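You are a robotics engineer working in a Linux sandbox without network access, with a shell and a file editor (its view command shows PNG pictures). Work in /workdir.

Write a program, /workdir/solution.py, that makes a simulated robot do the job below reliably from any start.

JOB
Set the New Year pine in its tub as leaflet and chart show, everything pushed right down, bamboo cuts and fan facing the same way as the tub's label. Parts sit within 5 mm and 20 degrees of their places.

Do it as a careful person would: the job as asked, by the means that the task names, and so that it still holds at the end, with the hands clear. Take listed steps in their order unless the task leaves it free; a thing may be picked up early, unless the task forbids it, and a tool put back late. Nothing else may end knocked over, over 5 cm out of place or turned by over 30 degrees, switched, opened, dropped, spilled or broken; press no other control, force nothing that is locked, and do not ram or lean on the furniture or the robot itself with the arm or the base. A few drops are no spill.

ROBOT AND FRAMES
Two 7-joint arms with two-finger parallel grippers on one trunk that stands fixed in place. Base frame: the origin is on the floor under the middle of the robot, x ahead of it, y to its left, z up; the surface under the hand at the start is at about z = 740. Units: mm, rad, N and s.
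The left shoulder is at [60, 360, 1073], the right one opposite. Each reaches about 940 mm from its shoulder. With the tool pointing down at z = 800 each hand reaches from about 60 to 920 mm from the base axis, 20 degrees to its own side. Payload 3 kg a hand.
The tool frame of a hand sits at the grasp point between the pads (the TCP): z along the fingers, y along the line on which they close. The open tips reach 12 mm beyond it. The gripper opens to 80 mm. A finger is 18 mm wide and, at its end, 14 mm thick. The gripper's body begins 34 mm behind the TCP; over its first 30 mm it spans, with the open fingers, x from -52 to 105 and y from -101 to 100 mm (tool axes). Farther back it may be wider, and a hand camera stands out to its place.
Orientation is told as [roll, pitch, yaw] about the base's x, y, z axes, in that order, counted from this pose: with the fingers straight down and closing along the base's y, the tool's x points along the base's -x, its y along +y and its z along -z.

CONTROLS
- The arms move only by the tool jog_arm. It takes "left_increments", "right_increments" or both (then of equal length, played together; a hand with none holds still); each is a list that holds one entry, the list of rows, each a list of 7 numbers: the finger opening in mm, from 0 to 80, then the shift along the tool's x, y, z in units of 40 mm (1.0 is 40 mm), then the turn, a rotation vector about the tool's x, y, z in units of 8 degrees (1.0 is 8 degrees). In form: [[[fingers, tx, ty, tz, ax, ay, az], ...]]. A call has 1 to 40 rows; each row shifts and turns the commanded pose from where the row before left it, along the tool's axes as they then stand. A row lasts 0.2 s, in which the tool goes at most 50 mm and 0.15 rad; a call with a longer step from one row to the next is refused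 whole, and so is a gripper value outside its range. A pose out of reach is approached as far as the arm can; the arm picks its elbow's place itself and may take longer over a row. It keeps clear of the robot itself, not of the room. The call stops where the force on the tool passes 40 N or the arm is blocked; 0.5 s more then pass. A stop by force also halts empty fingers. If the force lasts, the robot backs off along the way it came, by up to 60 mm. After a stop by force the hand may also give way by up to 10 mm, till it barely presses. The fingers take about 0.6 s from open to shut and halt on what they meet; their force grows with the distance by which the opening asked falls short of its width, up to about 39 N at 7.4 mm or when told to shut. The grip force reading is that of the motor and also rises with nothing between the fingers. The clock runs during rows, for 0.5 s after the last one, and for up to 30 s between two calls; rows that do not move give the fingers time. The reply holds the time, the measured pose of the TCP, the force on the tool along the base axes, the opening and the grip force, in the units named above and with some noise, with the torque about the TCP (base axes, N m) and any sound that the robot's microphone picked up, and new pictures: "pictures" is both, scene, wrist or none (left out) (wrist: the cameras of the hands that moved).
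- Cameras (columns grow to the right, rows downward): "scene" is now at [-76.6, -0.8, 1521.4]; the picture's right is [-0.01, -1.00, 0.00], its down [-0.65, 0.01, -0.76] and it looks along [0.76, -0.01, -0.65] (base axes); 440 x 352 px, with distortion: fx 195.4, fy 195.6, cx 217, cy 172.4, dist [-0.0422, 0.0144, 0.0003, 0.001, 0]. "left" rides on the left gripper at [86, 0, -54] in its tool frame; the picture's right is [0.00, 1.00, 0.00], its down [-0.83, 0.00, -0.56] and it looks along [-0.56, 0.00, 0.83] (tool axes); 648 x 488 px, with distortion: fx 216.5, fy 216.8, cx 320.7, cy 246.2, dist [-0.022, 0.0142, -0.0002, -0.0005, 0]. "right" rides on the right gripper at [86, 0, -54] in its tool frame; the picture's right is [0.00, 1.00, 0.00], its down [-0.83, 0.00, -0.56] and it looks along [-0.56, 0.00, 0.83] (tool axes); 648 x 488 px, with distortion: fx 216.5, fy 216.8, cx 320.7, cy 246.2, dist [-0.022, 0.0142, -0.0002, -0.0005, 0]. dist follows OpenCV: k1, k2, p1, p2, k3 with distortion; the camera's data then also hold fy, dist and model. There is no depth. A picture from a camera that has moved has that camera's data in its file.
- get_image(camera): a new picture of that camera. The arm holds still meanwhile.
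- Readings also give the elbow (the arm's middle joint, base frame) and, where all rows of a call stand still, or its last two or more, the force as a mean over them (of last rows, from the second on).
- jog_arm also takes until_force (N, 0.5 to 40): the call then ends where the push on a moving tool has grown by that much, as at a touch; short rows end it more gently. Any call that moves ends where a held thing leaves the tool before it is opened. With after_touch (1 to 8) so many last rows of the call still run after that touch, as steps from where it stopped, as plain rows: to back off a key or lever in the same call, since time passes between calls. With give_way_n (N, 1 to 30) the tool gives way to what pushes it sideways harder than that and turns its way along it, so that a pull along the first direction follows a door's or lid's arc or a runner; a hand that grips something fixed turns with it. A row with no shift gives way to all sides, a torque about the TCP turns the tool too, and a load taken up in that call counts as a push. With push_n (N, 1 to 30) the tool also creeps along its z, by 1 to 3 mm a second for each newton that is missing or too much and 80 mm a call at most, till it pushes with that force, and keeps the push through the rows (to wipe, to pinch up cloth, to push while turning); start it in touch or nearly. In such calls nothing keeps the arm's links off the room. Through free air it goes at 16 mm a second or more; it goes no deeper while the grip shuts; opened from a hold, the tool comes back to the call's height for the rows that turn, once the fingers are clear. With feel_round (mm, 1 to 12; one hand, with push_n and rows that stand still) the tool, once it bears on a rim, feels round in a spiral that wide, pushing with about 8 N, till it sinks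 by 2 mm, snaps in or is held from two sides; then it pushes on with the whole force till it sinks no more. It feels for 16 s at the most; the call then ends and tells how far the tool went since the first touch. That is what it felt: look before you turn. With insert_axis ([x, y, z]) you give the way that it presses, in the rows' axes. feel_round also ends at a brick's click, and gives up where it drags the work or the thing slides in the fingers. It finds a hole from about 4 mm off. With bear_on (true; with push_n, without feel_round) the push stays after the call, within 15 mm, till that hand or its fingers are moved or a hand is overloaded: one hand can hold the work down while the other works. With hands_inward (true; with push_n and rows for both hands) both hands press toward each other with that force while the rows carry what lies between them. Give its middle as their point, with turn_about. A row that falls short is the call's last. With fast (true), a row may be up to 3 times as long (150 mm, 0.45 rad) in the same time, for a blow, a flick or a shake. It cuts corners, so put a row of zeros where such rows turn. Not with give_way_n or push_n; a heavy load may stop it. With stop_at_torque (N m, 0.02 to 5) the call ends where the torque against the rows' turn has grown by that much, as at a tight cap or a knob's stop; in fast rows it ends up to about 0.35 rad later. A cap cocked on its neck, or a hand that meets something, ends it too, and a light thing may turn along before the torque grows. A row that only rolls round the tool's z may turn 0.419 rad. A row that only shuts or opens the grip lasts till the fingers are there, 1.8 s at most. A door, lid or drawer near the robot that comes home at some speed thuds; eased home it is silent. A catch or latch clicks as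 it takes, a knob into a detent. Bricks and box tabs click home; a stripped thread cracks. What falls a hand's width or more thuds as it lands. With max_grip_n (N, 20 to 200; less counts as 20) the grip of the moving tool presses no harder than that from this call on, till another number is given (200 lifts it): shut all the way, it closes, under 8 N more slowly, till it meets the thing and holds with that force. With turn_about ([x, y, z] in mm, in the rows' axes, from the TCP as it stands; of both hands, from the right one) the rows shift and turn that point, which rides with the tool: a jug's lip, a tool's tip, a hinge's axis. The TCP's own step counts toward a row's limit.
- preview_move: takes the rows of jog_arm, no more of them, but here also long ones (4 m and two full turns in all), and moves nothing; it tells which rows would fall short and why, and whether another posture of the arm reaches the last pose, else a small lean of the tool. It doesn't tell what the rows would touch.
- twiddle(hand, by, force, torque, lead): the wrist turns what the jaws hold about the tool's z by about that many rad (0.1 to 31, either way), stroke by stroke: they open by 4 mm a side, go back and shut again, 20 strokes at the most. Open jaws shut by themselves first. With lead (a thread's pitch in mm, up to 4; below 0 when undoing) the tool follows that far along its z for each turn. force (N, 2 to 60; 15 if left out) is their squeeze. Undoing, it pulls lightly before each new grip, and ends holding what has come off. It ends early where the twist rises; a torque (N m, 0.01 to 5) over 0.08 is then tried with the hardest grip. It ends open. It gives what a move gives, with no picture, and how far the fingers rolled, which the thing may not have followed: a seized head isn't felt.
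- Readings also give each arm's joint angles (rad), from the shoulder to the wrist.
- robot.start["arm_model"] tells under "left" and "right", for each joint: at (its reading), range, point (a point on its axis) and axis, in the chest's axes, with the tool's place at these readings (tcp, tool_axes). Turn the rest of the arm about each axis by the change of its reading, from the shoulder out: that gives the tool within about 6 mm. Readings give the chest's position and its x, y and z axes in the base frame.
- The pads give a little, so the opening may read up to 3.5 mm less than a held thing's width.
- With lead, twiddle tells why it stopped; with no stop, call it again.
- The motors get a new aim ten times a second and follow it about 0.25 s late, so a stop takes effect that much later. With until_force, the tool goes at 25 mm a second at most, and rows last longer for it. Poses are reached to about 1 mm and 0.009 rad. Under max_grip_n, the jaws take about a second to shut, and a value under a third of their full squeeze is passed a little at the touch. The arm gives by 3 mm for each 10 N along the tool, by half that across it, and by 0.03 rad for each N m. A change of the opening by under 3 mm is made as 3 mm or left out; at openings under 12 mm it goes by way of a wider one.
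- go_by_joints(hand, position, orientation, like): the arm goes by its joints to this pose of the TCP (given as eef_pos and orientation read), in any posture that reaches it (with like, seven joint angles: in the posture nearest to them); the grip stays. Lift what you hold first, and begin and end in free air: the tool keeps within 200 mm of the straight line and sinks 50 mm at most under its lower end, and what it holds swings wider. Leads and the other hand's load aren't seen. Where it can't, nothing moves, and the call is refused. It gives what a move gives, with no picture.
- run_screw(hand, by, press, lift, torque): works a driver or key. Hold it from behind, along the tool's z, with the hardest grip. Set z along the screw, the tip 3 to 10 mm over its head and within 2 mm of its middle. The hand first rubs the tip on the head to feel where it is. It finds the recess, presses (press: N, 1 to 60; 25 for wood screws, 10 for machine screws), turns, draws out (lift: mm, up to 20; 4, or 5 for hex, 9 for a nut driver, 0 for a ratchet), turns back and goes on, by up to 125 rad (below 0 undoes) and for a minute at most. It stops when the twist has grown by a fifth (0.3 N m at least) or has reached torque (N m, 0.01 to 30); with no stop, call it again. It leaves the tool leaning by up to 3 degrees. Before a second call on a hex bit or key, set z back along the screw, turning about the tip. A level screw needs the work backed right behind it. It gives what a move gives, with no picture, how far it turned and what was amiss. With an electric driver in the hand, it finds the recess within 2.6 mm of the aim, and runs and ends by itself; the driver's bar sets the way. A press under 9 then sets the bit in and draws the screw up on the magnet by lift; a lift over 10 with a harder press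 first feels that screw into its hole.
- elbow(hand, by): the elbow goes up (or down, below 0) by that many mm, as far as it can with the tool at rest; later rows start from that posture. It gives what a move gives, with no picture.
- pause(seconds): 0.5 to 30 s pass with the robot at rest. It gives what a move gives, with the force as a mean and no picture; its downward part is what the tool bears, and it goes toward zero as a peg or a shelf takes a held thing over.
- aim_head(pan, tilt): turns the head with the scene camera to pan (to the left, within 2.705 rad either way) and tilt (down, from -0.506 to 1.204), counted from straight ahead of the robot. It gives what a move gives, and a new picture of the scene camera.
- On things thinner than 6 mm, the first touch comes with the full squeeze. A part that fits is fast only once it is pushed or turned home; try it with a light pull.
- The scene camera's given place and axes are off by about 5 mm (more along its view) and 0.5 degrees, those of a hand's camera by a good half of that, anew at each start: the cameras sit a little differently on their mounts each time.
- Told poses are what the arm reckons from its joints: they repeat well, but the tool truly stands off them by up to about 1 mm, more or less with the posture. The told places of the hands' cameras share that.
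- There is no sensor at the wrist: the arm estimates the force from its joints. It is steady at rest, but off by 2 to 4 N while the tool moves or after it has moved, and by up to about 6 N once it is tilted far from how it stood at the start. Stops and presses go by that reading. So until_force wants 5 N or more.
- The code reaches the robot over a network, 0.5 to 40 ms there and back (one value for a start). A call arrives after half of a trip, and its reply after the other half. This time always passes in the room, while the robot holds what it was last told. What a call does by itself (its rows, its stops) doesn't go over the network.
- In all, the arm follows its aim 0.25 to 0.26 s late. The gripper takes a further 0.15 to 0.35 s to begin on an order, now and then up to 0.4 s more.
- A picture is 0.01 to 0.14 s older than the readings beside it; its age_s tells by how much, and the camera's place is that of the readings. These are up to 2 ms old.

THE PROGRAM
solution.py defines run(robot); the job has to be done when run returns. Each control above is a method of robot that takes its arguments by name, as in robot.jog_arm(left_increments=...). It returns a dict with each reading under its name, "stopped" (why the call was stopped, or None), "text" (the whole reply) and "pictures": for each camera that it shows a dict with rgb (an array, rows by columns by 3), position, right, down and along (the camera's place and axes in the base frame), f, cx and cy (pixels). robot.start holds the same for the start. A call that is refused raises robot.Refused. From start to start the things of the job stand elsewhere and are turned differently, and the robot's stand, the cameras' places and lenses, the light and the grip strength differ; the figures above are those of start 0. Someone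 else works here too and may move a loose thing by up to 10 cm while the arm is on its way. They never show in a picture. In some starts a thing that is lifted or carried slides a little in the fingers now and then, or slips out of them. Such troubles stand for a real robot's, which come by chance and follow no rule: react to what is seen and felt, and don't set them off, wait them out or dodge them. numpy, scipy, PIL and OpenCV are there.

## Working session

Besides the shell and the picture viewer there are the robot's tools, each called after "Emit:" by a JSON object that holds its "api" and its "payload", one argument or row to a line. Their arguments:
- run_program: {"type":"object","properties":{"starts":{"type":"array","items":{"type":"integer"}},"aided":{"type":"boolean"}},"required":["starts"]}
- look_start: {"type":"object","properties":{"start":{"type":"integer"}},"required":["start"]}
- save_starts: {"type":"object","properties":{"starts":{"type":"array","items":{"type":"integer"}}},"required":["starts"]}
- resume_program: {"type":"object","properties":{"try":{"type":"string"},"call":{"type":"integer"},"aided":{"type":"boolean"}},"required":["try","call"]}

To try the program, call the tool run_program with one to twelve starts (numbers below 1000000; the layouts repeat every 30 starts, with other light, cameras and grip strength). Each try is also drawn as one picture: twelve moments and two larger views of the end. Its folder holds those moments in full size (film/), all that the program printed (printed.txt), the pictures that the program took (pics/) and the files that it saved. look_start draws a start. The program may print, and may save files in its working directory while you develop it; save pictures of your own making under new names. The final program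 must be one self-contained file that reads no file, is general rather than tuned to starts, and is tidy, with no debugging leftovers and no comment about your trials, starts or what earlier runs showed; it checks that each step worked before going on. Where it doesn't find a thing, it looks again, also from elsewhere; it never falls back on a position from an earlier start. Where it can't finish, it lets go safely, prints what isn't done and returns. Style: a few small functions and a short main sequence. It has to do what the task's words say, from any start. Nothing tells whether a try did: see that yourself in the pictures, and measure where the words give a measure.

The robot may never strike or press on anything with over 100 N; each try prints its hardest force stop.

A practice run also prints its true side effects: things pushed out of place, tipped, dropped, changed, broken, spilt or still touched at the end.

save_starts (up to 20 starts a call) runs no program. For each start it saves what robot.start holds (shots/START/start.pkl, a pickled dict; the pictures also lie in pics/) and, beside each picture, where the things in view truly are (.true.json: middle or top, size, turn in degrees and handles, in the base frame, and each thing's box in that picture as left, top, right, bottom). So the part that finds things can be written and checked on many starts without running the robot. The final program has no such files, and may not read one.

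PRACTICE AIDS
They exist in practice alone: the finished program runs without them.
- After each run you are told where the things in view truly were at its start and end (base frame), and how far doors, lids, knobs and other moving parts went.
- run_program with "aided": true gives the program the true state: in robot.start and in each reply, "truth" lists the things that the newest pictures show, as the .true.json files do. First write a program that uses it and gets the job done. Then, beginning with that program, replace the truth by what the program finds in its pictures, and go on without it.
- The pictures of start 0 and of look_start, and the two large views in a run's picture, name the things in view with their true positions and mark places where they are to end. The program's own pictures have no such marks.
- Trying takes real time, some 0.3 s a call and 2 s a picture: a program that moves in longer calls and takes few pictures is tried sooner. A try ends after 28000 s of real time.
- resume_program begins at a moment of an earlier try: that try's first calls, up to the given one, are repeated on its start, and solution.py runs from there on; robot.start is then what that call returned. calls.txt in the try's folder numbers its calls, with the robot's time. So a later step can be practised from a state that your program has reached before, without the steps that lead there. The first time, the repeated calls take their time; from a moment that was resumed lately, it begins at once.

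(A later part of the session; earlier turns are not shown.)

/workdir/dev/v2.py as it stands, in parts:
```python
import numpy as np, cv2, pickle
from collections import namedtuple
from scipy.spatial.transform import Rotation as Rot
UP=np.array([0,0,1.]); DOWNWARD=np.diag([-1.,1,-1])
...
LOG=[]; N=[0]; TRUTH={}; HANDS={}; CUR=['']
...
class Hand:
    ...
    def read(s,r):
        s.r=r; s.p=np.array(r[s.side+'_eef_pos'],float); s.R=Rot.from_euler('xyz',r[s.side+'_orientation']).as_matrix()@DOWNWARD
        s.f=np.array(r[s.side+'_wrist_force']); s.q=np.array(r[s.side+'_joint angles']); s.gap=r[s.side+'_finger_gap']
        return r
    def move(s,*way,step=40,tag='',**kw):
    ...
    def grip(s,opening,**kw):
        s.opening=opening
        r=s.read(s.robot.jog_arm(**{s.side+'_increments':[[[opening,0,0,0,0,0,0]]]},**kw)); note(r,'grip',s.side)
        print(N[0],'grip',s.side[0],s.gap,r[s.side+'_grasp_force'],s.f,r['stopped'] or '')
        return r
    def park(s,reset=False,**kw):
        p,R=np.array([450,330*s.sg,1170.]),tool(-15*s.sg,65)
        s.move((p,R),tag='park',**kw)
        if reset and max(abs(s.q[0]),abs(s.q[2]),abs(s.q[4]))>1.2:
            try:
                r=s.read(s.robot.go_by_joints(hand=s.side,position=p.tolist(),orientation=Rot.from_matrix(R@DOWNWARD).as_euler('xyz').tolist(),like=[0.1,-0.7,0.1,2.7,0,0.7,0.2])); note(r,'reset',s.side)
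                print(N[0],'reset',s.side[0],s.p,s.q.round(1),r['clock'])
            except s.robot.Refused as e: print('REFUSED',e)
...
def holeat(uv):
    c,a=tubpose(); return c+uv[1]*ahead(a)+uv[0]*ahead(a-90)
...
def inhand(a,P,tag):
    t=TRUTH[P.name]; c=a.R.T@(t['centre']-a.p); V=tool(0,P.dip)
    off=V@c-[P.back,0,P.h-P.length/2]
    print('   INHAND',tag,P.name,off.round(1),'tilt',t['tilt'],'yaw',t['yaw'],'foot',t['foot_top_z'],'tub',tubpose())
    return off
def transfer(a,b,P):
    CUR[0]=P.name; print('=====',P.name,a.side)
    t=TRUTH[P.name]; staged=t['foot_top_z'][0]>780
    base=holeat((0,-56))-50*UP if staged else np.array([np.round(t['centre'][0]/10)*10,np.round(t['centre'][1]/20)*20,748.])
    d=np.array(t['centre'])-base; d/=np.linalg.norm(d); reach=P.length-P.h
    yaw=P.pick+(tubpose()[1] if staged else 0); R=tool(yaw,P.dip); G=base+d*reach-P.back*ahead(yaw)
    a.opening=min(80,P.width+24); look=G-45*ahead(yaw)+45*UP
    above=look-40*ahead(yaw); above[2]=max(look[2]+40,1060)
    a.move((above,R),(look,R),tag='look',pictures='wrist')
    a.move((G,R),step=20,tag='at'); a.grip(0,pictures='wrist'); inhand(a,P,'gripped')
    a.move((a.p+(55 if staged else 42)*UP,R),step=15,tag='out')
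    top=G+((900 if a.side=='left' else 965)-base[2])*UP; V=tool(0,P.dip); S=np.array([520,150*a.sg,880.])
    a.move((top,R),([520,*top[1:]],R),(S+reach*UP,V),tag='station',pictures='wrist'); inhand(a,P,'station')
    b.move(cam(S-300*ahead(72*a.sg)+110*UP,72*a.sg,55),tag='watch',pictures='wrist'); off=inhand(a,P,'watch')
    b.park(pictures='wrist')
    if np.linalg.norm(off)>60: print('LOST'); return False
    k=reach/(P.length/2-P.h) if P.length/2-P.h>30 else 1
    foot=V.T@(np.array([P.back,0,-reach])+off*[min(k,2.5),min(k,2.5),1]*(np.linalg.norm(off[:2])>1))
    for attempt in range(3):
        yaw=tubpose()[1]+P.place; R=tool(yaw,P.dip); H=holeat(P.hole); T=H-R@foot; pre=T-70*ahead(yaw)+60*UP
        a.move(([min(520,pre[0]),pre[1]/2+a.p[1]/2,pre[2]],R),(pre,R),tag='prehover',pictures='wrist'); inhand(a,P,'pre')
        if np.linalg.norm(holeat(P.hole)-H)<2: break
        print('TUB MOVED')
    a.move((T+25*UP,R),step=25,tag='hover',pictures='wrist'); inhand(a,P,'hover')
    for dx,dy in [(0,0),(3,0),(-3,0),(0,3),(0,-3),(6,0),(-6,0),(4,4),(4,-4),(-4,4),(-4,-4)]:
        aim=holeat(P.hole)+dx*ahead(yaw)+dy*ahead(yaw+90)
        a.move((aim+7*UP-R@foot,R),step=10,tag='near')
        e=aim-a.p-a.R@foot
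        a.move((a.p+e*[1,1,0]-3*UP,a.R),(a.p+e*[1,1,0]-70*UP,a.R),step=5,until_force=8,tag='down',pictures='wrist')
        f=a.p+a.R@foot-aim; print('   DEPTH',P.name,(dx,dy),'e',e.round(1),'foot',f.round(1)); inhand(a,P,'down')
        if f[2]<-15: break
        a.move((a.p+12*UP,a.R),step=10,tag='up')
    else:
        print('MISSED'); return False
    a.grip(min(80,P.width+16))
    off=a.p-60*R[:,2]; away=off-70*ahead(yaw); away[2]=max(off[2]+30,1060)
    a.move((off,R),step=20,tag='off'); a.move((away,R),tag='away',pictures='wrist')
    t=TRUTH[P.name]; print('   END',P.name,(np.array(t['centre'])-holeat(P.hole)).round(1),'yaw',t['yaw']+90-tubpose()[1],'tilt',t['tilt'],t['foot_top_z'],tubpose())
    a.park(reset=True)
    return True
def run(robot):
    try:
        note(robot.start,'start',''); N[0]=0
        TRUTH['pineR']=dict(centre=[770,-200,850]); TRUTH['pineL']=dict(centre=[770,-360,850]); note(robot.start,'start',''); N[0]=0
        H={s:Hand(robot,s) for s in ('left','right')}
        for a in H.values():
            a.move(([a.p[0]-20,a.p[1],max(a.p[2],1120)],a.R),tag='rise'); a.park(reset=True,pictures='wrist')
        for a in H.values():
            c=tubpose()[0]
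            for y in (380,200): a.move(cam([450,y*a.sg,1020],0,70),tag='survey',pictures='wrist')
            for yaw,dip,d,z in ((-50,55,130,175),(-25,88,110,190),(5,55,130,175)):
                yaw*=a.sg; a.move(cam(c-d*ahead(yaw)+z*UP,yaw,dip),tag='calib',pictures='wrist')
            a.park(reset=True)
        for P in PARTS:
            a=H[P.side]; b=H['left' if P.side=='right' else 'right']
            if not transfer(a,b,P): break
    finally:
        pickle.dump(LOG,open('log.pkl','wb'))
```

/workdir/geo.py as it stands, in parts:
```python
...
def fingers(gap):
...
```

Emit:
{"api": "run_program", "payload": {
  "starts": [1,2,3,4],
  "aided": true
}}

```text
start 1: the program ran to its end; ended at 349 s after 170 calls; force stops 0; side effects: none; picture: runs/010_start1/film.png
truly, at the start (base frame, mm): straw tub middle [700.0, 25.0, 790.0], turned -89.0 degrees; tall bamboo middle [770.0, 360.0, 898.0], turned -90.0 degrees; medium bamboo middle [770.0, 200.0, 873.0], turned -90.0 degrees; short bamboo middle [770.0, 280.0, 850.0], turned -90.0 degrees; pine sprig middle [772.0, -199.0, 851.0], turned -90.0 degrees; pine sprig middle [770.0, -358.0, 851.0], turned -90.0 degrees; gold fan middle [629.0, 220.0, 815.0], turned -90.0 degrees; plum blossom sprig middle [770.0, -280.0, 839.0], turned -90.0 degrees; red berry sprig middle [630.0, -220.0, 829.0], turned -90.0 degrees; purple rosette middle [630.0, -320.0, 796.0], turned -90.0 degrees
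truly, at the end (base frame, mm): straw tub middle [700.0, 25.0, 790.0], turned -89.0 degrees; tall bamboo middle [746.0, 25.0, 940.0], turned -89.0 degrees; medium bamboo middle [711.0, 44.0, 915.0], turned -89.0 degrees; short bamboo middle [712.0, 7.0, 892.0], turned -88.0 degrees; pine sprig middle [723.0, -30.0, 893.0], turned -72.0 degrees; pine sprig middle [720.0, 85.0, 892.0], turned -97.0 degrees; gold fan middle [684.0, 25.0, 857.0], turned -89.0 degrees; plum blossom sprig middle [672.0, 79.0, 882.0], turned -82.0 degrees; red berry sprig middle [671.0, -25.0, 872.0], turned -79.0 degrees; purple rosette middle [644.0, 24.0, 838.0], turned -94.0 degrees
.4] e [-0.1  0.2  0.1] r [ 0.1  0.1 -0.1] F [-2.7  0.6 -0.4] g 34.2 25.8 q [ 0.2  0.5 -0.1  2.   0.  -0.1  0. ] 
160 station r [ 519.6 -150.4 1040.6] e [-0.4 -0.4 -0.4] r [-0.1  0.   0.1] F [-1.9 -0.8  0.9] g 34.2 26.1 q [-0.3 -0.3  0.8  2.7 -0.5  0.1  1. ] 
   INHAND station plum blossom sprig [ 0.4 -0.4  0.9] tilt 0 yaw -95.0 foot [880.0, 1064.0] tub (array([700.,  25., 840.]), 1.0)
161 watch l [458.3  39.  994.3] e [-0.3  0.1 -0.8] r [ 0.3  0.3 -0.2] F [-1.3  2.8 -1.8] g 28.5 0.1 q [-0.5 -0.3  1.1  2.5  1.3  0.6 -1.6] 
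   INHAND watch plum blossom sprig [ 0.4 -0.4  1.9] tilt 0 yaw -95.0 foot [881.0, 1064.0] tub (array([700.,  25., 840.]), 1.0)
162 park l [ 448.8  331.6 1168.8] e [-1.2  1.6 -1.2] r [-0.5 -0.5 -0. ] F [-0.3  0.5 -2.8] g 28.5 0.1 q [-0.7 -1.   0.6  2.6  0.8  1.1 -0.8] 
163 prehover r [ 601.8   60.2 1061. ] e [ 0.9 -0.1  0. ] r [-0.1  0.2  0.2] F [-1.7 -0.2  0.4] g 34.2 26.2 q [-0.2  0.4  1.   2.  -1.2  0.6  1.3] 
   INHAND pre plum blossom sprig [ 0.3 -0.6  0.5] tilt 0 yaw -82.0 foot [901.0, 1084.0] tub (array([700.,  25., 840.]), 1.0)
164 hover r [ 668.8   76.1 1025.8] e [-0.3  0.  -0.2] r [-0.  -0.2 -0.2] F [-2.1  0.4  1.7] g 34.2 26.1 q [-0.1  0.6  0.8  1.7 -1.3  0.6  1.3] 
   INHAND hover plum blossom sprig [-0.1 -0.5  0.7] tilt 0 yaw -82.0 foot [865.0, 1048.0] tub (array([700.,  25., 840.]), 1.0)
165 near r [ 669.2   75.7 1008.2] e [ 0.1 -0.4  0.2] r [-0.1  0.3  0.3] F [-1.1  0.   1.9] g 34.2 26.0 q [-0.1  0.6  0.8  1.7 -1.3  0.6  1.3] 
166 down r [669.7  76.7 950.4] e [-0.3  0.5 12.2] r [-0.1 -0.  -0.1] F [-2.4 -0.8  0.8] g 34.2 25.9 q [-0.   0.7  0.8  1.7 -1.5  0.6  1.4] stopped in row 15 (right hand): the force on the tool changed by as much as was asked; the commanded pose now 
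   DEPTH plum blossom sprig (0, 0) e [ 0.8  0.5 -7.2] foot [ -0.2   0.2 -50.6]
   INHAND down plum blossom sprig [ 0.7 -0.1  0.1] tilt 0 yaw -82.0 foot [790.0, 973.0] tub (array([700.,  25., 840.]), 1.0)
167 grip r 51.2 0.0 [-2.5 -0.6 -0.2] 
168 off r [632.4  67.5 995.2] e [ 0.4 -0.5 -1.1] r [ 0.1 -0.1 -0.2] F [-1.8 -0.6  1.2] g 51.2 0.0 q [-0.1  0.6  0.8  1.9 -1.4  0.6  1.4] 
169 away r [ 563.    52.3 1060.3] e [-0.8  0.   0.3] r [ 0.1 -0.1 -0.1] F [-1.3 -0.1  0.2] g 51.2 0.1 q [-0.2  0.2  1.   2.1 -1.1  0.5  1.3] 
   END plum blossom sprig [ 0.9  2.5 42. ] yaw 7.0 tilt 2 [789.0, 974.0] (array([700.,  25., 840.]), 1.0)
170 park r [ 451.1 -329.6 1171. ] e [1.1 0.4 1. ] r [ 0.  -0.1  0.2] F [-1.   1.3 -0.3] g 51.2 0.0 q [ 0.  -0.8  0.   2.6  0.1  0.9 -0.3]

start 2: the program ran to its end; ended at 269 s after 139 calls; force stops 0; side effects: none; picture: runs/010_start2/film.png
truly, at the start (base frame, mm): straw tub middle [755.0, -22.0, 790.0], turned -121.0 degrees; tall bamboo middle [770.0, 360.0, 898.0], turned -90.0 degrees; medium bamboo middle [770.0, 200.0, 873.0], turned -90.0 degrees; short bamboo middle [770.0, 280.0, 850.0], turned -90.0 degrees; pine sprig middle [772.0, -199.0, 851.0], turned -90.0 degrees; pine sprig middle [770.0, -358.0, 851.0], turned -90.0 degrees; gold fan middle [629.0, 220.0, 815.0], turned -90.0 degrees; plum blossom sprig middle [770.0, -280.0, 839.0], turned -90.0 degrees; red berry sprig middle [630.0, -220.0, 829.0], turned -90.0 degrees; purple rosette middle [630.0, -320.0, 796.0], turned -90.0 degrees
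truly, at the end (base frame, mm): straw tub middle [755.0, -22.0, 790.0], turned -121.0 degrees; tall bamboo middle [794.0, -46.0, 940.0], turned -121.0 degrees; medium bamboo middle [775.0, -12.0, 915.0], turned -120.0 degrees; short bamboo middle [757.0, -44.0, 892.0], turned -118.0 degrees; pine sprig middle [747.0, -82.0, 892.0], turned -110.0 degrees; pine sprig middle [803.0, 16.0, 893.0], turned -124.0 degrees; gold fan middle [631.0, 220.0, 815.0], turned -90.0 degrees; plum blossom sprig middle [770.0, -280.0, 839.0], turned -90.0 degrees; red berry sprig middle [630.0, -220.0, 829.0], turned -90.0 degrees; purple rosette middle [630.0, -320.0, 796.0], turned -90.0 degrees
40.]), -31.0)
127 near l [ 802.9   17.1 1029.6] e [-0.6 -0.3 -0.3] r [0.1 0.4 0.2] F [-0.7 -0.5  1.4] g 38.9 34.7 q [ 2.8 -1.2 -1.9  1.1 -0.5  1.  -1.1] 
128 down l [804.3  17.7 972.8] e [-0.4  0.5 13.2] r [0.2 0.4 0. ] F [ 0.1 -1.8  2. ] g 38.9 34.7 q [ 2.8 -1.3 -1.9  1.1 -0.5  1.  -1.1] stopped in row 15 (left hand): the force on the tool changed by as much as was asked; the commanded pose now l
   DEPTH pineL (0, 0) e [ 1.8  0.1 -6.7] foot [ -1.6   1.2 -50.1]
   INHAND down pineL [-1.9  0.7  0.7] tilt 1 yaw -125.0 foot [790.0, 995.0] tub (array([755., -22., 840.]), -31.0)
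129 grip l 55.9 0.0 [-1.6 -1.5  1.2] 
130 off l [ 804.1   59.7 1014.5] e [ 0.1 -0.3 -0.6] r [-0.2 -0.  -0.2] F [-0.5 -1.8  1.1] g 55.9 0.1 q [ 2.7 -1.3 -1.8  1.2 -0.5  1.  -1.1] 
131 away l [ 802.5  130.  1060. ] e [-0.2 -0.   0. ] r [ 0.2 -0.1 -0. ] F [-1.5 -2.   1.1] g 55.9 0.1 q [ 2.6 -1.2 -1.8  1.2 -0.4  1.1 -1.2] 
   END pineL [-0.  -3.1 53. ] yaw -3.0 tilt 1 [789.0, 996.0] (array([755., -22., 840.]), -31.0)
132 park l [ 450.9  329.6 1170.2] e [ 0.9 -0.4  0.2] r [-0.4  0.   0. ] F [ 0.3  0.  -0.6] g 55.9 0.2 q [ 0.7 -0.9 -0.6  2.6 -0.6  1.   0.2] 
===== gold fan left
133 look l [577.3 222.1 867. ] e [-0.6  2.1  0. ] r [0.2 0.2 0. ] F [ 0.2 -0.5  0.5] g 35.9 0.0 q [-1.4 -1.1  1.9  2.4  2.3  0.5 -1.2] 
134 at l [622.3 219.9 821.8] e [-0.6 -0.1 -0.2] r [0.2 0.2 0. ] F [ 0.   0.6 -0.5] g 35.9 0.1 q [-1.5 -1.3  2.   2.2  2.4  0.5 -1.2] 
135 grip l 11.3 35.3 [-0.8  0.  -0.2] 
   INHAND gripped gold fan [0.6 0.2 0.3] tilt 1 yaw -90.0 foot [748.0, 882.0] tub (array([755., -22., 840.]), -31.0)
136 out l [620.1 220.2 864.3] e [-2.3  0.4  0.6] r [0.1 0.4 0.1] F [-5.7 -0.7  0.2] g 0.0 27.4 q [-1.5 -1.2  1.9  2.2  2.3  0.5 -1.1] stopped in row 3 (left hand): the held thing left the tool; the commanded pose is now the measured one
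137 station l [520.8 149.6 953.1] e [ 0.8 -0.4 -0.9] r [ 0.2 -0.1  0.2] F [ 0.7  0.3 -0.1] g 0.0 27.7 q [-1.  -0.9  1.8  2.5  1.9  0.2 -0.8] 
   INHAND station gold fan [ 104.2   69.5 -131.5] tilt 1 yaw -90.0 foot [748.0, 882.0] tub (array([755., -22., 840.]), -31.0)
138 watch r [458.7 -37.3 994.2] e [ 0.1  1.6 -0.9] r [ 0.1  0.1 -0. ] F [ 0.5 -1.6  1. ] g 56.5 0.0 q [ 1.  -0.1 -0.3  2.5  1.   0.3 -1.5] 
   INHAND watch gold fan [ 104.2   69.5 -131.5] tilt 1 yaw -90.0 foot [748.0, 882.0] tub (array([755., -22., 840.]), -31.0)
139 park r [ 450.  -329.7 1170.3] e [0.  0.3 0.3] r [-0.1 -0.1 -0. ] F [ 1.2 -0.1  0.4] g 56.5 0.0 q [ 0.  -0.8  0.   2.7  0.1  0.8 -0.3] 
LOST

start 3: the program ran to its end; ended at 150 s after 88 calls; force stops 0; side effects: kd medium is still touched; picture: runs/010_start3/film.png
truly, at the start (base frame, mm): straw tub middle [739.0, -30.0, 790.0], turned -79.0 degrees; tall bamboo middle [770.0, 360.0, 898.0], turned -90.0 degrees; medium bamboo middle [770.0, 200.0, 873.0], turned -90.0 degrees; short bamboo middle [770.0, 280.0, 850.0], turned -90.0 degrees; pine sprig middle [772.0, -199.0, 851.0], turned -90.0 degrees; pine sprig middle [770.0, -358.0, 851.0], turned -90.0 degrees; gold fan middle [629.0, 220.0, 815.0], turned -90.0 degrees; plum blossom sprig middle [770.0, -280.0, 839.0], turned -90.0 degrees; red berry sprig middle [630.0, -220.0, 829.0], turned -90.0 degrees; purple rosette middle [630.0, -320.0, 796.0], turned -90.0 degrees
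truly, at the end (base frame, mm): straw tub middle [739.0, -30.0, 790.0], turned -79.0 degrees; tall bamboo middle [784.0, -22.0, 940.0], turned -79.0 degrees; medium bamboo middle [739.0, -7.0, 976.0], turned -78.0 degrees; short bamboo middle [754.0, -46.0, 892.0], turned -79.0 degrees; pine sprig middle [772.0, -199.0, 851.0], turned -90.0 degrees; pine sprig middle [770.0, -358.0, 851.0], turned -90.0 degrees; gold fan middle [629.0, 220.0, 815.0], turned -90.0 degrees; plum blossom sprig middle [770.0, -280.0, 839.0], turned -90.0 degrees; red berry sprig middle [630.0, -220.0, 829.0], turned -90.0 degrees; purple rosette middle [630.0, -320.0, 796.0], turned -90.0 degrees; planting chart middle [1035.0, -237.0, 873.0], turned -67.0 degrees
) e [ 1.   1.6 -7.2] foot [ 0.3 -0.4 -0.5]
   INHAND down medium bamboo [-2.3  0.2  1.1] tilt 2 yaw -78.0 foot [840.0, 1091.0] tub (array([739., -30., 840.]), 11.0)
79 up l [ 7.5070e+02 -1.0000e+00  1.0528e+03] e [ 0.3  0.5 -0.1] r [ 0.1 -0.  -0. ] F [ 0.3  0.4 -1.2] g 28.9 37.9 q [-2.  -0.6  2.4  1.7  0.7  0.3 -0.3] 
80 near l [ 746.8   -9.6 1048.6] e [-0.2  0.4  0.2] r [0.2 0.  0.2] F [1.3 0.7 1. ] g 28.9 37.8 q [-2.  -0.7  2.4  1.7  0.7  0.3 -0.2] 
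81 down l [ 747.1  -11.5 1040.3] e [ 0.1 -0.8 61.7] r [0. 0. 0.] F [1.  0.  3.3] g 28.9 38.0 q [-2.  -0.7  2.4  1.7  0.7  0.3 -0.2] stopped in row 4 (left hand): the force on the tool changed by as much as was asked; the commanded pose now li
   DEPTH medium bamboo (4, -4) e [ 0.2 -1.1 -7.2] foot [ 0.1 -0.8 -1.1]
   INHAND down medium bamboo [-3.2  0.2  1.7] tilt 2 yaw -78.0 foot [839.0, 1090.0] tub (array([739., -30., 840.]), 11.0)
82 up l [ 747.2  -11.1 1052. ] e [ 0.1  0.4 -0.3] r [-0.   0.1 -0. ] F [ 0.2 -0.6 -1.1] g 28.9 38.1 q [-2.  -0.7  2.4  1.7  0.7  0.4 -0.2] 
83 near l [ 741.4   -0.  1048.3] e [-0.6 -0.2 -0.1] r [ 0.2 -0.4  0.2] F [ 0.2 -2.   2. ] g 28.9 38.3 q [-2.  -0.6  2.4  1.7  0.7  0.3 -0.3] 
84 down l [ 7.4090e+02 -1.0000e+00  1.0407e+03] e [ 0.2 -0.5 62.4] r [0. 0. 0.] F [ 0.  -0.9  3.1] g 28.9 38.1 q [-2.  -0.6  2.4  1.7  0.7  0.3 -0.3] stopped in row 5 (left hand): the force on the tool changed by as much as was asked; the commanded pose now li
   DEPTH medium bamboo (-4, 4) e [-0.7 -0.5 -6.9] foot [ 0.2 -0.5 -0.7]
   INHAND down medium bamboo [-3.3 -0.4  1.3] tilt 2 yaw -78.0 foot [840.0, 1091.0] tub (array([739., -30., 840.]), 11.0)
85 up l [ 740.8   -1.3 1052.1] e [-0.1 -0.3 -0.6] r [-0.  -0.  -0.1] F [ 0.1  0.3 -0.9] g 28.9 38.4 q [-1.9 -0.6  2.4  1.7  0.7  0.3 -0.3] 
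86 near l [ 740.3   -6.9 1049.1] e [0.9 0.5 0.7] r [-0.3  0.1 -0.2] F [-0.4  1.2  1.4] g 28.9 37.6 q [-2.  -0.6  2.4  1.7  0.7  0.3 -0.3] 
87 down l [ 739.7   -6.6 1040.5] e [-0.1 -0.2 61.4] r [-0.  -0.  -0.1] F [-0.3  0.7  3.4] g 28.9 37.8 q [-2.  -0.6  2.4  1.7  0.7  0.3 -0.3] stopped in row 5 (left hand): the force on the tool changed by as much as was asked; the commanded pose now li
   DEPTH medium bamboo (-4, -4) e [-0.5  0.5 -7.7] foot [-0.1 -0.2 -0.9]
   INHAND down medium bamboo [-2.6  0.1  1.5] tilt 2 yaw -78.0 foot [839.0, 1091.0] tub (array([739., -30., 840.]), 11.0)
88 up l [ 739.5   -6.5 1051.5] e [-0.2  0.1 -1. ] r [0.  0.1 0. ] F [-0.7  0.6 -1.5] g 28.9 38.1 q [-1.9 -0.6  2.4  1.7  0.7  0.3 -0.3] 
MISSED

start 4: the program ran to its end; ended at 362 s after 178 calls; force stops 0; side effects: none; picture: runs/010_start4/film.png
truly, at the start (base frame, mm): straw tub middle [757.0, 31.0, 790.0], turned -80.0 degrees; tall bamboo middle [770.0, 360.0, 898.0], turned -90.0 degrees; medium bamboo middle [770.0, 200.0, 873.0], turned -90.0 degrees; short bamboo middle [770.0, 280.0, 850.0], turned -90.0 degrees; pine sprig middle [772.0, -199.0, 851.0], turned -90.0 degrees; pine sprig middle [770.0, -358.0, 851.0], turned -90.0 degrees; gold fan middle [629.0, 220.0, 815.0], turned -90.0 degrees; plum blossom sprig middle [770.0, -280.0, 839.0], turned -90.0 degrees; red berry sprig middle [630.0, -220.0, 829.0], turned -90.0 degrees; purple rosette middle [630.0, -320.0, 796.0], turned -90.0 degrees
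truly, at the end (base frame, mm): straw tub middle [757.0, 31.0, 790.0], turned -80.0 degrees; tall bamboo middle [801.0, 39.0, 940.0], turned -82.0 degrees; medium bamboo middle [765.0, 52.0, 915.0], turned -76.0 degrees; short bamboo middle [772.0, 15.0, 892.0], turned -80.0 degrees; pine sprig middle [789.0, -19.0, 893.0], turned -63.0 degrees; pine sprig middle [767.0, 93.0, 892.0], turned -86.0 degrees; gold fan middle [742.0, 28.0, 857.0], turned -79.0 degrees; plum blossom sprig middle [720.0, 75.0, 882.0], turned -73.0 degrees; red berry sprig middle [738.0, -25.0, 871.0], turned -70.0 degrees; purple rosette middle [702.0, 22.0, 838.0], turned -85.0 degrees
950.8] e [-0.2  0.6 -0.1] r [-0.   0.1 -0.2] F [3.  1.  0.4] g 34.2 28.5 q [ 0.2  0.5 -0.1  2.   0.  -0.1  0. ] 
168 station r [ 519.1 -151.1 1039. ] e [-0.9 -1.1 -2. ] r [-0.3 -0.4  0.5] F [0.6 0.6 0.9] g 34.2 27.8 q [-0.4 -0.4  0.8  2.7 -0.5  0.1  0.9] 
   INHAND station plum blossom sprig [-0.6  0.4  0.5] tilt 1 yaw -94.0 foot [878.0, 1062.0] tub (array([757.,  31., 840.]), 10.0)
169 watch l [459.4  39.9 993.8] e [ 0.8  1.  -1.3] r [ 0.4 -0.1 -0.1] F [-0.1 -1.1 -2.1] g 28.4 0.1 q [-0.3 -0.2  1.   2.5  1.2  0.5 -1.6] 
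   INHAND watch plum blossom sprig [ 0.4 -0.6  0.5] tilt 1 yaw -94.0 foot [878.0, 1062.0] tub (array([757.,  31., 840.]), 10.0)
170 park l [ 449.   330.8 1169.4] e [-1.   0.8 -0.6] r [-0.2  0.1  0.3] F [-0.3 -2.3  1.5] g 28.4 0.1 q [-0.7 -0.9  0.6  2.6  0.7  1.1 -0.8] 
171 prehover r [ 654.7   50.5 1061.4] e [1.1 0.1 0.4] r [-0.1  0.2 -0.1] F [ 1.1  0.3 -0.2] g 34.2 27.8 q [-0.1  0.4  0.7  1.9 -1.   0.4  1. ] 
   INHAND pre plum blossom sprig [-0.4 -0.   0.1] tilt 0 yaw -73.0 foot [900.0, 1084.0] tub (array([757.,  31., 840.]), 10.0)
172 hover r [ 718.8   75.9 1026.7] e [ 0.3 -0.7  0.7] r [ 0.   0.2 -0.2] F [ 2.4  0.  -1.3] g 34.2 28.2 q [ 0.1  0.7  0.6  1.6 -1.1  0.5  0.9] 
   INHAND hover plum blossom sprig [-0.3  0.5 -0.2] tilt 1 yaw -73.0 foot [866.0, 1049.0] tub (array([757.,  31., 840.]), 10.0)
173 near r [ 718.1   76.4 1008. ] e [-0.4 -0.2  0. ] r [ 0.1 -0.3  0.4] F [ 1.4 -0.1 -0.8] g 34.2 28.3 q [ 0.1  0.7  0.6  1.6 -1.1  0.4  1. ] 
174 down r [718.1  77.  951. ] e [ 0.3  0.7 13. ] r [-0.1  0.  -0.2] F [0.1 0.4 0.4] g 34.2 27.6 q [ 0.1  0.8  0.5  1.6 -1.2  0.4  1.1] stopped in row 15 (right hand): the force on the tool changed by as much as was asked; the commanded pose now 
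   DEPTH plum blossom sprig (0, 0) e [-0.3 -0.1 -7. ] foot [  0.2   0.4 -50. ]
   INHAND down plum blossom sprig [-0.1  0.3  0.5] tilt 0 yaw -73.0 foot [790.0, 973.0] tub (array([757.,  31., 840.]), 10.0)
175 grip r 51.1 0.0 [ 0.4  0.5 -0.4] 
176 off r [682.4  62.5 996.5] e [ 0.1  0.  -0.5] r [ 0.2 -0.1 -0.2] F [ 1.9 -0.3 -0.8] g 51.1 0.1 q [ 0.1  0.6  0.5  1.7 -1.2  0.4  1.1] 
177 away r [ 617.8   36.1 1060. ] e [ 0.4 -0.1  0. ] r [ 0.1 -0.1 -0.1] F [ 1.  -0.1  0.1] g 51.1 0.2 q [-0.   0.3  0.7  2.  -1.   0.3  1. ] 
   END plum blossom sprig [-0.4 -2.3 42. ] yaw 7.0 tilt 2 [789.0, 974.0] (array([757.,  31., 840.]), 10.0)
178 park r [ 450.9 -330.4 1172. ] e [ 0.9 -0.4  2. ] r [-0.1 -0.1  0.4] F [ 2.2  0.6 -0.2] g 51.1 0.0 q [-0.1 -0.8  0.1  2.6  0.2  0.9 -0.4]
```

```bash
cd /workdir; for s in 1 2 3 4; do echo "#### $s"; grep -E "DEPTH|END|MOVED|SOUND|REFUSED|reset|left the" runs/010_start$s/printed.txt | cut -c1-130; done; grep -A14 "===== medium" runs/010_start3/printed.txt | cut -c1-170;  sed -n '/===== medium/,$p' runs/010_start3/printed.txt | grep INHAND | cut -c1-100 | head -12
```

```text
#### 1
   DEPTH tall bamboo (0, 0) e [ 0.   0.1 -7.7] foot [  0.4   0.8 -50.6]
   END tall bamboo [  0.   -0.8 100. ] yaw 0.0 tilt 0 [790.0, 1090.0] (array([700.,  25., 840.]), 1.0)
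32 reset l [ 449.9  330.2 1169.9] [ 0.3 -0.8 -0.2  2.7 -0.1  0.8 -0.1] 63.8
   DEPTH short bamboo (0, 0) e [-0.6  0.6 -7.3] foot [  0.8  -0.7 -50.4]
   END short bamboo [-0.3  0.8 52. ] yaw 1.0 tilt 0 [790.0, 995.0] (array([700.,  25., 840.]), 1.0)
   DEPTH medium bamboo (0, 0) e [ 0.7 -0.  -7.2] foot [  0.2  -0.5 -49. ]
   END medium bamboo [-0.7 -0.2 75. ] yaw 0.0 tilt 0 [790.0, 1040.0] (array([700.,  25., 840.]), 1.0)
   DEPTH pineR (0, 0) e [ 0.3 -0.  -6.4] foot [ -0.2   0.7 -50.3]
   END pineR [ 2.   4.6 53. ] yaw 17.0 tilt 3 [789.0, 996.0] (array([700.,  25., 840.]), 1.0)
78 reset r [ 450.4 -330.2 1170.3] [ 0.3 -0.8 -0.2  2.7 -0.1  0.8 -0.1] 157.3
   DEPTH pineL (0, 0) e [ 0.8 -0.2 -6.8] foot [  1.2  -0.4 -50.6]
   END pineL [-0.  1. 53.] yaw 29.0 tilt 0 [790.0, 995.0] (array([700.,  25., 840.]), 1.0)
   DEPTH pineL (0, 0) e [ 0.6  0.8 -7.5] foot [  0.5  -0.5 -49.6]
   END pineL [ 1.1 -0.3 52. ] yaw -8.0 tilt 0 [790.0, 995.0] (array([700.,  25., 840.]), 1.0)
109 reset l [ 450.5  329.7 1170.7] [ 0.3 -0.8 -0.2  2.7 -0.1  0.9 -0.1] 226.6
   DEPTH gold fan (0, 0) e [ 0.3  0.2 -6.6] foot [ -0.1   0.1 -50.2]
   END gold fan [ 1.   0.3 17. ] yaw 0.0 tilt 0 [790.0, 924.0] (array([700.,  25., 840.]), 1.0)
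   DEPTH purple rosette (0, 0) e [-0.6  0.6 -7.9] foot [  0.7   0.4 -50.5]
   END purple rosette [-0. -0. -2.] yaw -5.0 tilt 0 [790.0, 887.0] (array([700.,  25., 840.]), 1.0)
   DEPTH red berry sprig (0, 0) e [ 0.3 -1.  -6.8] foot [  0.3   0.3 -49.6]
   END red berry sprig [-1.9  2.5 32. ] yaw 10.0 tilt 2 [789.0, 954.0] (array([700.,  25., 840.]), 1.0)
155 reset r [ 449.8 -329.6 1169.9] [ 0.3 -0.8 -0.2  2.7 -0.1  0.9 -0.1] 320.5
   DEPTH plum blossom sprig (0, 0) e [ 0.8  0.5 -7.2] foot [ -0.2   0.2 -50.6]
   END plum blossom sprig [ 0.9  2.5 42. ] yaw 7.0 tilt 2 [789.0, 974.0] (array([700.,  25., 840.]), 1.0)
#### 2
   DEPTH tall bamboo (0, 0) e [-0.7 -1.9 -6.5] foot [-0.3 -0.5  0. ]
   DEPTH tall bamboo (3, 0) e [-0.5  0.7 -7.1] foot [  0.8   1.  -49.8]
   END tall bamboo [ -0.4  -0.3 100. ] yaw 0.0 tilt 0 [790.0, 1090.0] (array([755., -22., 840.]), -31.0)
   DEPTH short bamboo (0, 0) e [-0.1  0.4 -6.8] foot [  0.3   0.5 -51. ]
   END short bamboo [ 1.5  0.5 52. ] yaw 3.0 tilt 0 [790.0, 995.0] (array([755., -22., 840.]), -31.0)
50 reset l [ 450.   330.1 1170.5] [ 0.3 -0.8 -0.2  2.7 -0.1  0.9 -0.1] 102.4
   DEPTH medium bamboo (0, 0) e [-1.4  0.  -7.6] foot [ -0.5  -0.  -49.9]
   END medium bamboo [-0.1 -0.1 75. ] yaw 1.0 tilt 0 [790.0, 1040.0] (array([755., -22., 840.]), -31.0)
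   DEPTH pineR (0, 0) e [ 0.2  0.8 -7.4] foot [-0.2 -0.1  0.6]
   DEPTH pineR (3, 0) e [-0.6  1.1 -7.1] foot [-0.6  0.   0.3]
   DEPTH pineR (-3, 0) e [ 1.  -1.2 -6.7] foot [ 0.5 -1.1  0.4]
   DEPTH pineR (0, 3) e [-0.1 -0.5 -7.6] foot [ 0.6 -0.   0.4]
   DEPTH pineR (0, -3) e [ 0.2  1.  -7.3] foot [ 0.5 -0.   0.5]
   DEPTH pineR (6, 0) e [-0.  -0.2 -7.4] foot [ 0.7 -0.9  0.5]
   DEPTH pineR (-6, 0) e [ 0.9 -0.1 -6.6] foot [0.1 0.1 0.4]
   DEPTH pineR (4, 4) e [-0.8 -0.2 -7. ] foot [  0.2   1.  -49.5]
   END pineR [ 5.8  1.7 52. ] yaw 11.0 tilt 3 [789.0, 996.0] (array([755., -22., 840.]), -31.0)
102 reset r [ 449.6 -329.9 1169.6] [ 0.3 -0.8 -0.2  2.7 -0.1  0.9 -0.1] 189.1
   DEPTH pineL (0, 0) e [ 0.5  1.7 -7.4] foot [  0.7  -1.2 -49.9]
   END pineL [ 0.  -0.8 52. ] yaw 30.0 tilt 0 [790.0, 995.0] (array([755., -22., 840.]), -31.0)
   DEPTH pineL (0, 0) e [ 1.8  0.1 -6.7] foot [ -1.6   1.2 -50.1]
   END pineL [-0.  -3.1 53. ] yaw -3.0 tilt 1 [789.0, 996.0] (array([755., -22., 840.]), -31.0)
136 out l [620.1 220.2 864.3] e [-2.3  0.4  0.6] r [0.1 0.4 0.1] F [-5.7 -0.7  0.2] g 0.0 27.4 q [-1.5 -1.2  1.9  2.2  2.3  0.5 -1
#### 3
   DEPTH tall bamboo (0, 0) e [ 0.8  1.3 -6.9] foot [  0.3  -0.6 -50.3]
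   END tall bamboo [ -0.2  -0.8 100. ] yaw 0.0 tilt 0 [790.0, 1090.0] (array([739., -30., 840.]), 11.0)
   DEPTH short bamboo (0, 0) e [ 0.   0.1 -6.9] foot [ -0.7  -0.2 -52.3]
   END short bamboo [-0.4  0.4 52. ] yaw 0.0 tilt 0 [790.0, 995.0] (array([739., -30., 840.]), 11.0)
   DEPTH medium bamboo (0, 0) e [-1.  -2.1 -7. ] foot [-0.5  0.3 -0.9]
   DEPTH medium bamboo (3, 0) e [-0.7  0.8 -7.1] foot [-1.  -0.6 -0.8]
   DEPTH medium bamboo (-3, 0) e [-1.1  0.4 -7.8] foot [-0.7  0.2 -0.8]
   DEPTH medium bamboo (0, 3) e [ 2.2  0.5 -7.6] foot [ 1.7  0.7 -0.6]
   DEPTH medium bamboo (0, -3) e [-0.9 -1.  -7.4] foot [-0.6 -1.1 -0.9]
   DEPTH medium bamboo (6, 0) e [-0.3 -0.6 -6.8] foot [ 0.5 -1.8 -0.8]
   DEPTH medium bamboo (-6, 0) e [ 1.4 -0.9 -7.3] foot [ 1.7 -0.6 -0.8]
   DEPTH medium bamboo (4, 4) e [ 1.   1.6 -7.2] foot [ 0.3 -0.4 -0.5]
   DEPTH medium bamboo (4, -4) e [ 0.2 -1.1 -7.2] foot [ 0.1 -0.8 -1.1]
   DEPTH medium bamboo (-4, 4) e [-0.7 -0.5 -6.9] foot [ 0.2 -0.5 -0.7]
   DEPTH medium bamboo (-4, -4) e [-0.5  0.5 -7.7] foot [-0.1 -0.2 -0.9]
#### 4
   DEPTH tall bamboo (0, 0) e [ 0.8  0.4 -7.5] foot [  1.2   0.7 -49.8]
   END tall bamboo [ -1.3   0.  100. ] yaw -2.0 tilt 0 [790.0, 1090.0] (array([757.,  31., 840.]), 10.0)
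   DEPTH short bamboo (0, 0) e [-1.  -0.5 -6.7] foot [ -0.7   0.2 -51.5]
   END short bamboo [-0.1  0.6 52. ] yaw 0.0 tilt 0 [790.0, 995.0] (array([757.,  31., 840.]), 10.0)
47 reset l [ 450.5  329.7 1170. ] [ 0.3 -0.8 -0.2  2.7 -0.1  0.8 -0.1] 96.3
   DEPTH medium bamboo (0, 0) e [ 1.3  0.3 -7.4] foot [  1.6   0.4 -49.4]
   END medium bamboo [-0.5  0.2 75. ] yaw 4.0 tilt 0 [790.0, 1040.0] (array([757.,  31., 840.]), 10.0)
   DEPTH pineR (0, 0) e [ 0.7  0.2 -7.5] foot [0.6 0.3 0.9]
   DEPTH pineR (3, 0) e [-0.3  0.1 -7. ] foot [ -1.7   1.3 -49.2]
   END pineR [ 1.9  4.6 53. ] yaw 17.0 tilt 3 [789.0, 996.0] (array([757.,  31., 840.]), 10.0)
81 reset r [ 450.4 -330.5 1170.5] [ 0.3 -0.8 -0.2  2.7 -0.1  0.9 -0.1] 165.7
   DEPTH pineL (0, 0) e [-0.3  0.8 -6.8] foot [  2.3  -0.4 -49. ]
   END pineL [-0.9 -0.3 52. ] yaw 28.0 tilt 0 [790.0, 995.0] (array([757.,  31., 840.]), 10.0)
   DEPTH pineL (0, 0) e [ 0.1  0.7 -7.5] foot [ -1.2  -1.7 -50.6]
   END pineL [ 0.7 -0.6 52. ] yaw -6.0 tilt 0 [790.0, 995.0] (array([757.,  31., 840.]), 10.0)
   DEPTH gold fan (0, 0) e [ 0.3  0.3 -7. ] foot [ 0.4  0.1 -0.7]
   DEPTH gold fan (3, 0) e [ 0.2 -0.2 -7.5] foot [-0.3 -0.1 -0.6]
   DEPTH gold fan (-3, 0) e [-0.6 -0.4 -7.2] foot [  1.1   0.2 -38.9]
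   END gold fan [ 0.8 -0.2 17. ] yaw 1.0 tilt 0 [790.0, 924.0] (array([757.,  31., 840.]), 10.0)
   DEPTH purple rosette (0, 0) e [-0.7  0.2 -7. ] foot [  0.8  -1.6 -50.1]
   END purple rosette [ 0.1  0.7 -2. ] yaw -5.0 tilt 0 [790.0, 887.0] (array([757.,  31., 840.]), 10.0)
   DEPTH red berry sprig (0, 0) e [-0.1 -0.  -6.9] foot [  0.7   0.  -49.9]
   END red berry sprig [-0.5  0.1 31. ] yaw 10.0 tilt 0 [790.0, 953.0] (array([757.,  31., 840.]), 10.0)
163 reset r [ 449.5 -330.5 1170.4] [ 0.3 -0.8 -0.2  2.7 -0.1  0.9 -0.1] 332.8
   DEPTH plum blossom sprig (0, 0) e [-0.3 -0.1 -7. ] foot [  0.2   0.4 -50. ]
   END plum blossom sprig [-0.4 -2.3 42. ] yaw 7.0 tilt 2 [789.0, 974.0] (array([757.,  31., 840.]), 10.0)
===== medium bamboo left
47 look l [727.6 224.3 994.2] e [-0.8  0.3 -0.8] r [0.1 0.4 0.1] F [-0.1  0.5  1.5] g 54.0 0.2 q [-0.2  0.3  0.4  2.1  0.7  0.1 -1. ] 
48 at l [767.8 201.3 950.2] e [ 0.4 -0.2  0.2] r [ 0.1 -0.   0.1] F [ 0.5 -1.2  2.6] g 54.0 0.0 q [-0.1  0.5  0.4  1.9  0.6  0.1 -0.9] 
49 grip l 28.9 38.2 [ 0.6 -1.1  2.2] 
   INHAND gripped medium bamboo [-0.2 -0.3 -0.1] tilt 0 yaw -90.0 foot [748.0, 998.0] tub (array([739., -30., 840.]), 11.0)
50 out l [767.7 201.9 991.9] e [ 0.   0.4 -0.2] r [ 0.1  0.  -0.3] F [-0.7 -0.8 -0.4] g 28.9 37.9 q [-0.   0.4  0.3  1.9  0.6  0.1 -0.8] 
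51 station l [ 519.5  150.2 1082.4] e [-0.5  0.2  0.4] r [ 0.  -0.1  0.3] F [-1.2  1.1  0.5] g 28.9 38.0 q [-0.5 -0.6  1.1  2.6  0.5  0.2  0.2] 
   INHAND station medium bamboo [ 0.4 -0.2  0.6] tilt 0 yaw -60.0 foot [881.0, 1131.0] tub (array([739., -30., 840.]), 11.0)
52 watch r [458.  -38.6 994.5] e [-0.6  0.3 -0.6] r [-0.2 -0.1  0.2] F [-1.   0.8  1.1] g 80.2 0.0 q [ 1.9 -0.4 -1.3  2.6  0.2  0.1 -0.9] 
   INHAND watch medium bamboo [ 0.4 -1.2  0.6] tilt 0 yaw -60.0 foot [881.0, 1131.0] tub (array([739., -30., 840.]), 11.0)
53 park r [ 450.3 -331.8 1169.5] e [ 0.3 -1.8 -0.5] r [ 0.2  0.2 -0.3] F [-2.3 -1.1 -0.5] g 80.2 0.2 q [ 0.5 -0.8 -0.4  2.6 -0.3  0.9  0. ] 
54 prehover l [ 678.2   17.7 1100.6] e [-0.1 -0.2 -0.8] r [-0.2  0.2 -0.2] F [ 1.  -1.1  1.7] g 28.9 38.1 q [-1.7 -0.4  2.2  2.   0.4  0.3 -0.1] 
   INHAND pre medium bamboo [0.  0.6 1.4] tilt 0 yaw -79.0 foot [899.0, 1150.0] tub (array([739., -30., 840.]), 11.0)
55 hover l [ 744.3   -6.1 1067.8] e [-0.2 -1.2  1.4] r [-0.2 -0.2 -0.2] F [-0.6 -0.4 -1.3] g 28.9 38.2 q [-2.  -0.6  2.4  1.7  0.6  0.3 -0.2] 
   INHAND hover medium bamboo [-0.4  0.2  1.2] tilt 0 yaw -79.0 foot [867.0, 1117.0] tub (array([739., -30., 840.]), 11.0)
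   INHAND gripped medium bamboo [-0.2 -0.3 -0.1] tilt 0 yaw -90.0 foot [748.0, 998.0] tub (array([73
   INHAND station medium bamboo [ 0.4 -0.2  0.6] tilt 0 yaw -60.0 foot [881.0, 1131.0] tub (array([7
   INHAND watch medium bamboo [ 0.4 -1.2  0.6] tilt 0 yaw -60.0 foot [881.0, 1131.0] tub (array([739
   INHAND pre medium bamboo [0.  0.6 1.4] tilt 0 yaw -79.0 foot [899.0, 1150.0] tub (array([739., -3
   INHAND hover medium bamboo [-0.4  0.2  1.2] tilt 0 yaw -79.0 foot [867.0, 1117.0] tub (array([739
   INHAND down medium bamboo [0.1 0.6 1.5] tilt 1 yaw -79.0 foot [840.0, 1090.0] tub (array([739., -
   INHAND down medium bamboo [-0.2  0.2  1.4] tilt 0 yaw -79.0 foot [840.0, 1090.0] tub (array([739.
   INHAND down medium bamboo [-0.7  0.2  1.4] tilt 1 yaw -78.0 foot [840.0, 1090.0] tub (array([739.
   INHAND down medium bamboo [-0.8 -0.1  1.2] tilt 1 yaw -79.0 foot [840.0, 1091.0] tub (array([739.
   INHAND down medium bamboo [-1.7 -0.   1.5] tilt 1 yaw -79.0 foot [840.0, 1090.0] tub (array([739.
   INHAND down medium bamboo [-2.3  0.4  1.4] tilt 1 yaw -78.0 foot [840.0, 1090.0] tub (array([739.
   INHAND down medium bamboo [-2.4  0.   1.4] tilt 2 yaw -78.0 foot [839.0, 1091.0] tub (array([739.
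```

View /workdir/runs/010_start4/film.png

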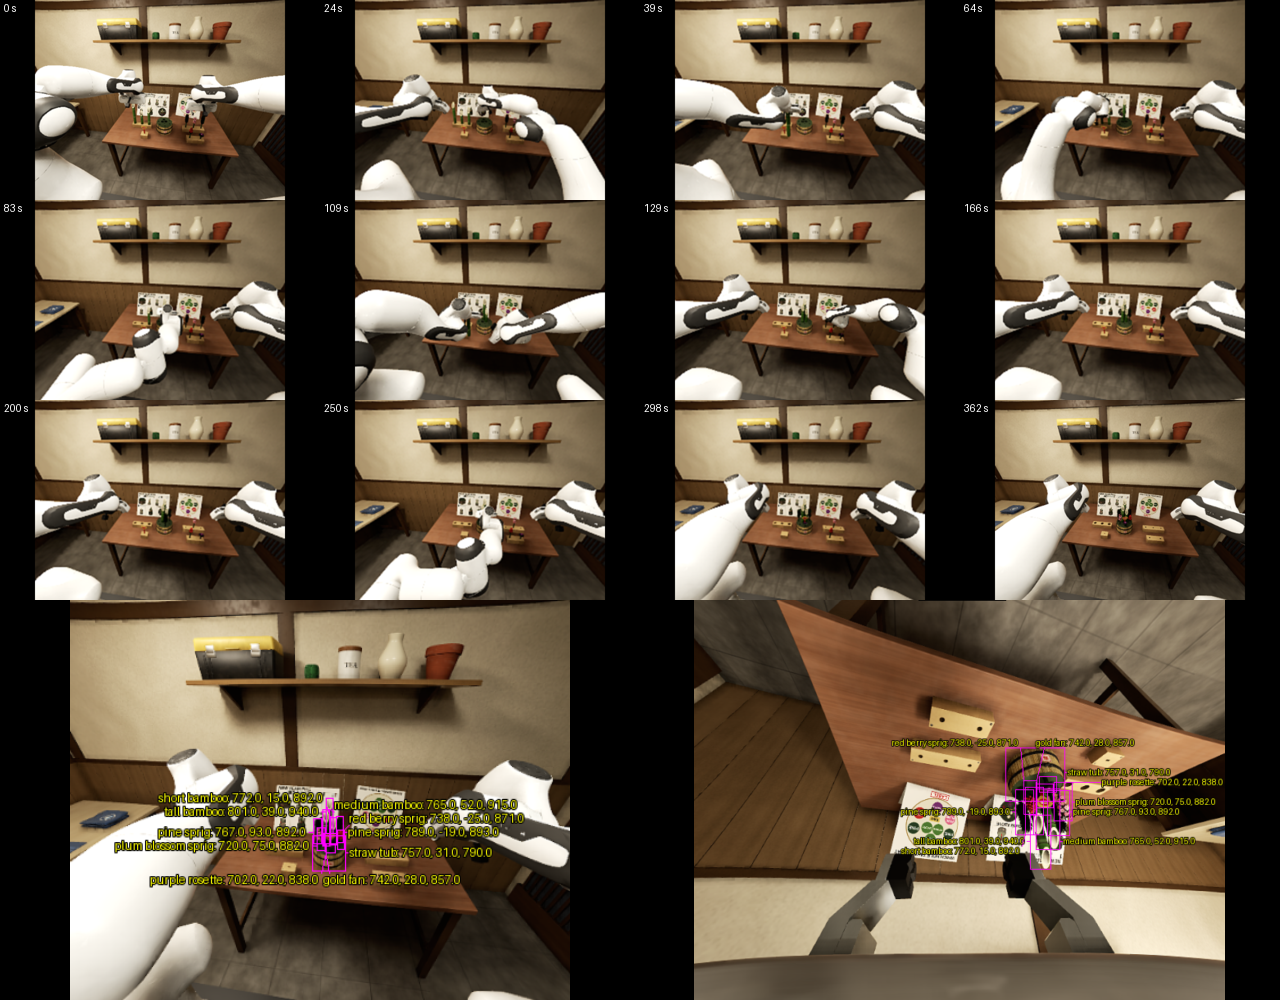

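```bash
cd /workdir
python - <<'EOF'
s=open('dev/v2.py').read()
s=s.replace("""    return off
def transfer""","""    OFFS.append(off); return off
OFFS=[]
def transfer""")
s=s.replace("""    a.move((a.p+(55 if staged else 42)*UP,R),step=15,tag='out')
""","""    OFFS.clear()
    r=a.move((a.p+(55 if staged else 42)*UP,R),step=15,tag='out')
    if r['stopped']: return lost(a,P)
""")
s=s.replace("""tag='station',pictures='wrist'); inhand(a,P,'station')
""","""tag='station',pictures='wrist'); inhand(a,P,'station')
    if a.gap<5: return lost(a,P)
""")
s=s.replace("""    if np.linalg.norm(off)>60: print('LOST'); return False
""","""    if a.gap<5: return lost(a,P)
""")
s=s.replace("""    foot=V.T@(np.array([P.back,0,-reach])+off*[min(k,2.5),min(k,2.5),1]*(np.linalg.norm(off[:2])>1))
""","""    def footat():
        off=np.mean(OFFS[-4:],0)
        if np.linalg.norm(off-OFFS[-1])>2: off=OFFS[-1]
        return V.T@(np.array([P.back,0,-reach])+off*[min(k,2.5),min(k,2.5),1])
    foot=footat()
""")
s=s.replace("""        if np.linalg.norm(holeat(P.hole)-H)<2: break""","""        if a.gap<5: return lost(a,P)
        if np.linalg.norm(holeat(P.hole)-H)<2: break""")
s=s.replace("""[(0,0),(3,0),(-3,0),(0,3),(0,-3),(6,0),(-6,0),(4,4),(4,-4),(-4,4),(-4,-4)]:
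""","""[(0,0),(2,0),(-2,0),(0,2),(0,-2),(3,3),(3,-3),(-3,3),(-3,-3),(5,0),(-5,0)]:
        if a.gap<5: return lost(a,P)
        foot=footat()
""")
s=s.replace("""        a.move((a.p+e*[1,1,0]-3*UP,a.R),(a.p+e*[1,1,0]-70*UP,a.R),step=5,until_force=8,tag='down',pictures='wrist')
""","""        r=a.move((a.p+e*[1,1,0]-3*UP,a.R),(a.p+e*[1,1,0]-14*UP,a.R),step=1.2,until_force=6,tag='enter')
        if (a.p+a.R@foot-aim)[2]<-4: a.move((a.p-60*UP,a.R),step=4,until_force=8,tag='down',pictures='wrist')
""")
s=s.replace("""        if f[2]<-15: break
        a.move((a.p+12*UP,a.R),step=10,tag='up')""","""        if f[2]<-15: break
        OFFS.pop(); a.move((a.p+(12-f[2])*UP,a.R),step=10,tag='up',pictures='wrist'); inhand(a,P,'up')""")
s=s.replace("def transfer(a,b,P):","""def lost(a,P):
    r=a.move((a.p,a.R),(a.p,a.R),(a.p,a.R),tag='lost',pictures='both'); t=TRUTH[P.name]
    print('   LOST',P.name,t['centre'],t['tilt'],t['yaw'],t['foot_top_z'])
    a.grip(60); a.move(([a.p[0]-30,a.p[1],max(a.p[2]+60,1100)],a.R),tag='rise'); a.park(reset=True,pictures='both')
    return 'again' if TRUTH[P.name]['tilt']<6 and TRUTH[P.name]['foot_top_z'][0]<760 else 'skip'
def transfer(a,b,P):""")
s=s.replace("""            if not transfer(a,b,P): break""","""            if P.side=='left' and P.name=='pineL' and ok=='skip': continue
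            for k in range(3):
                ok=transfer(a,b,P)
                if ok!='again': break
            if not ok: break""")
s=s.replace("""        pickle.dump(LOG,open('log.pkl','wb'))""","""        pickle.dump(LOG,open('log.pkl','wb')); print(' '*1500)""")
s=s.replace("import numpy as np, cv2, pickle","import numpy as np, cv2, pickle\nnp.set_printoptions(suppress=True)")
open('dev/v2.py','w').write(s)
EOF
cp dev/v2.py solution.py; python -c "import solution"
```

```text
(no output)
```

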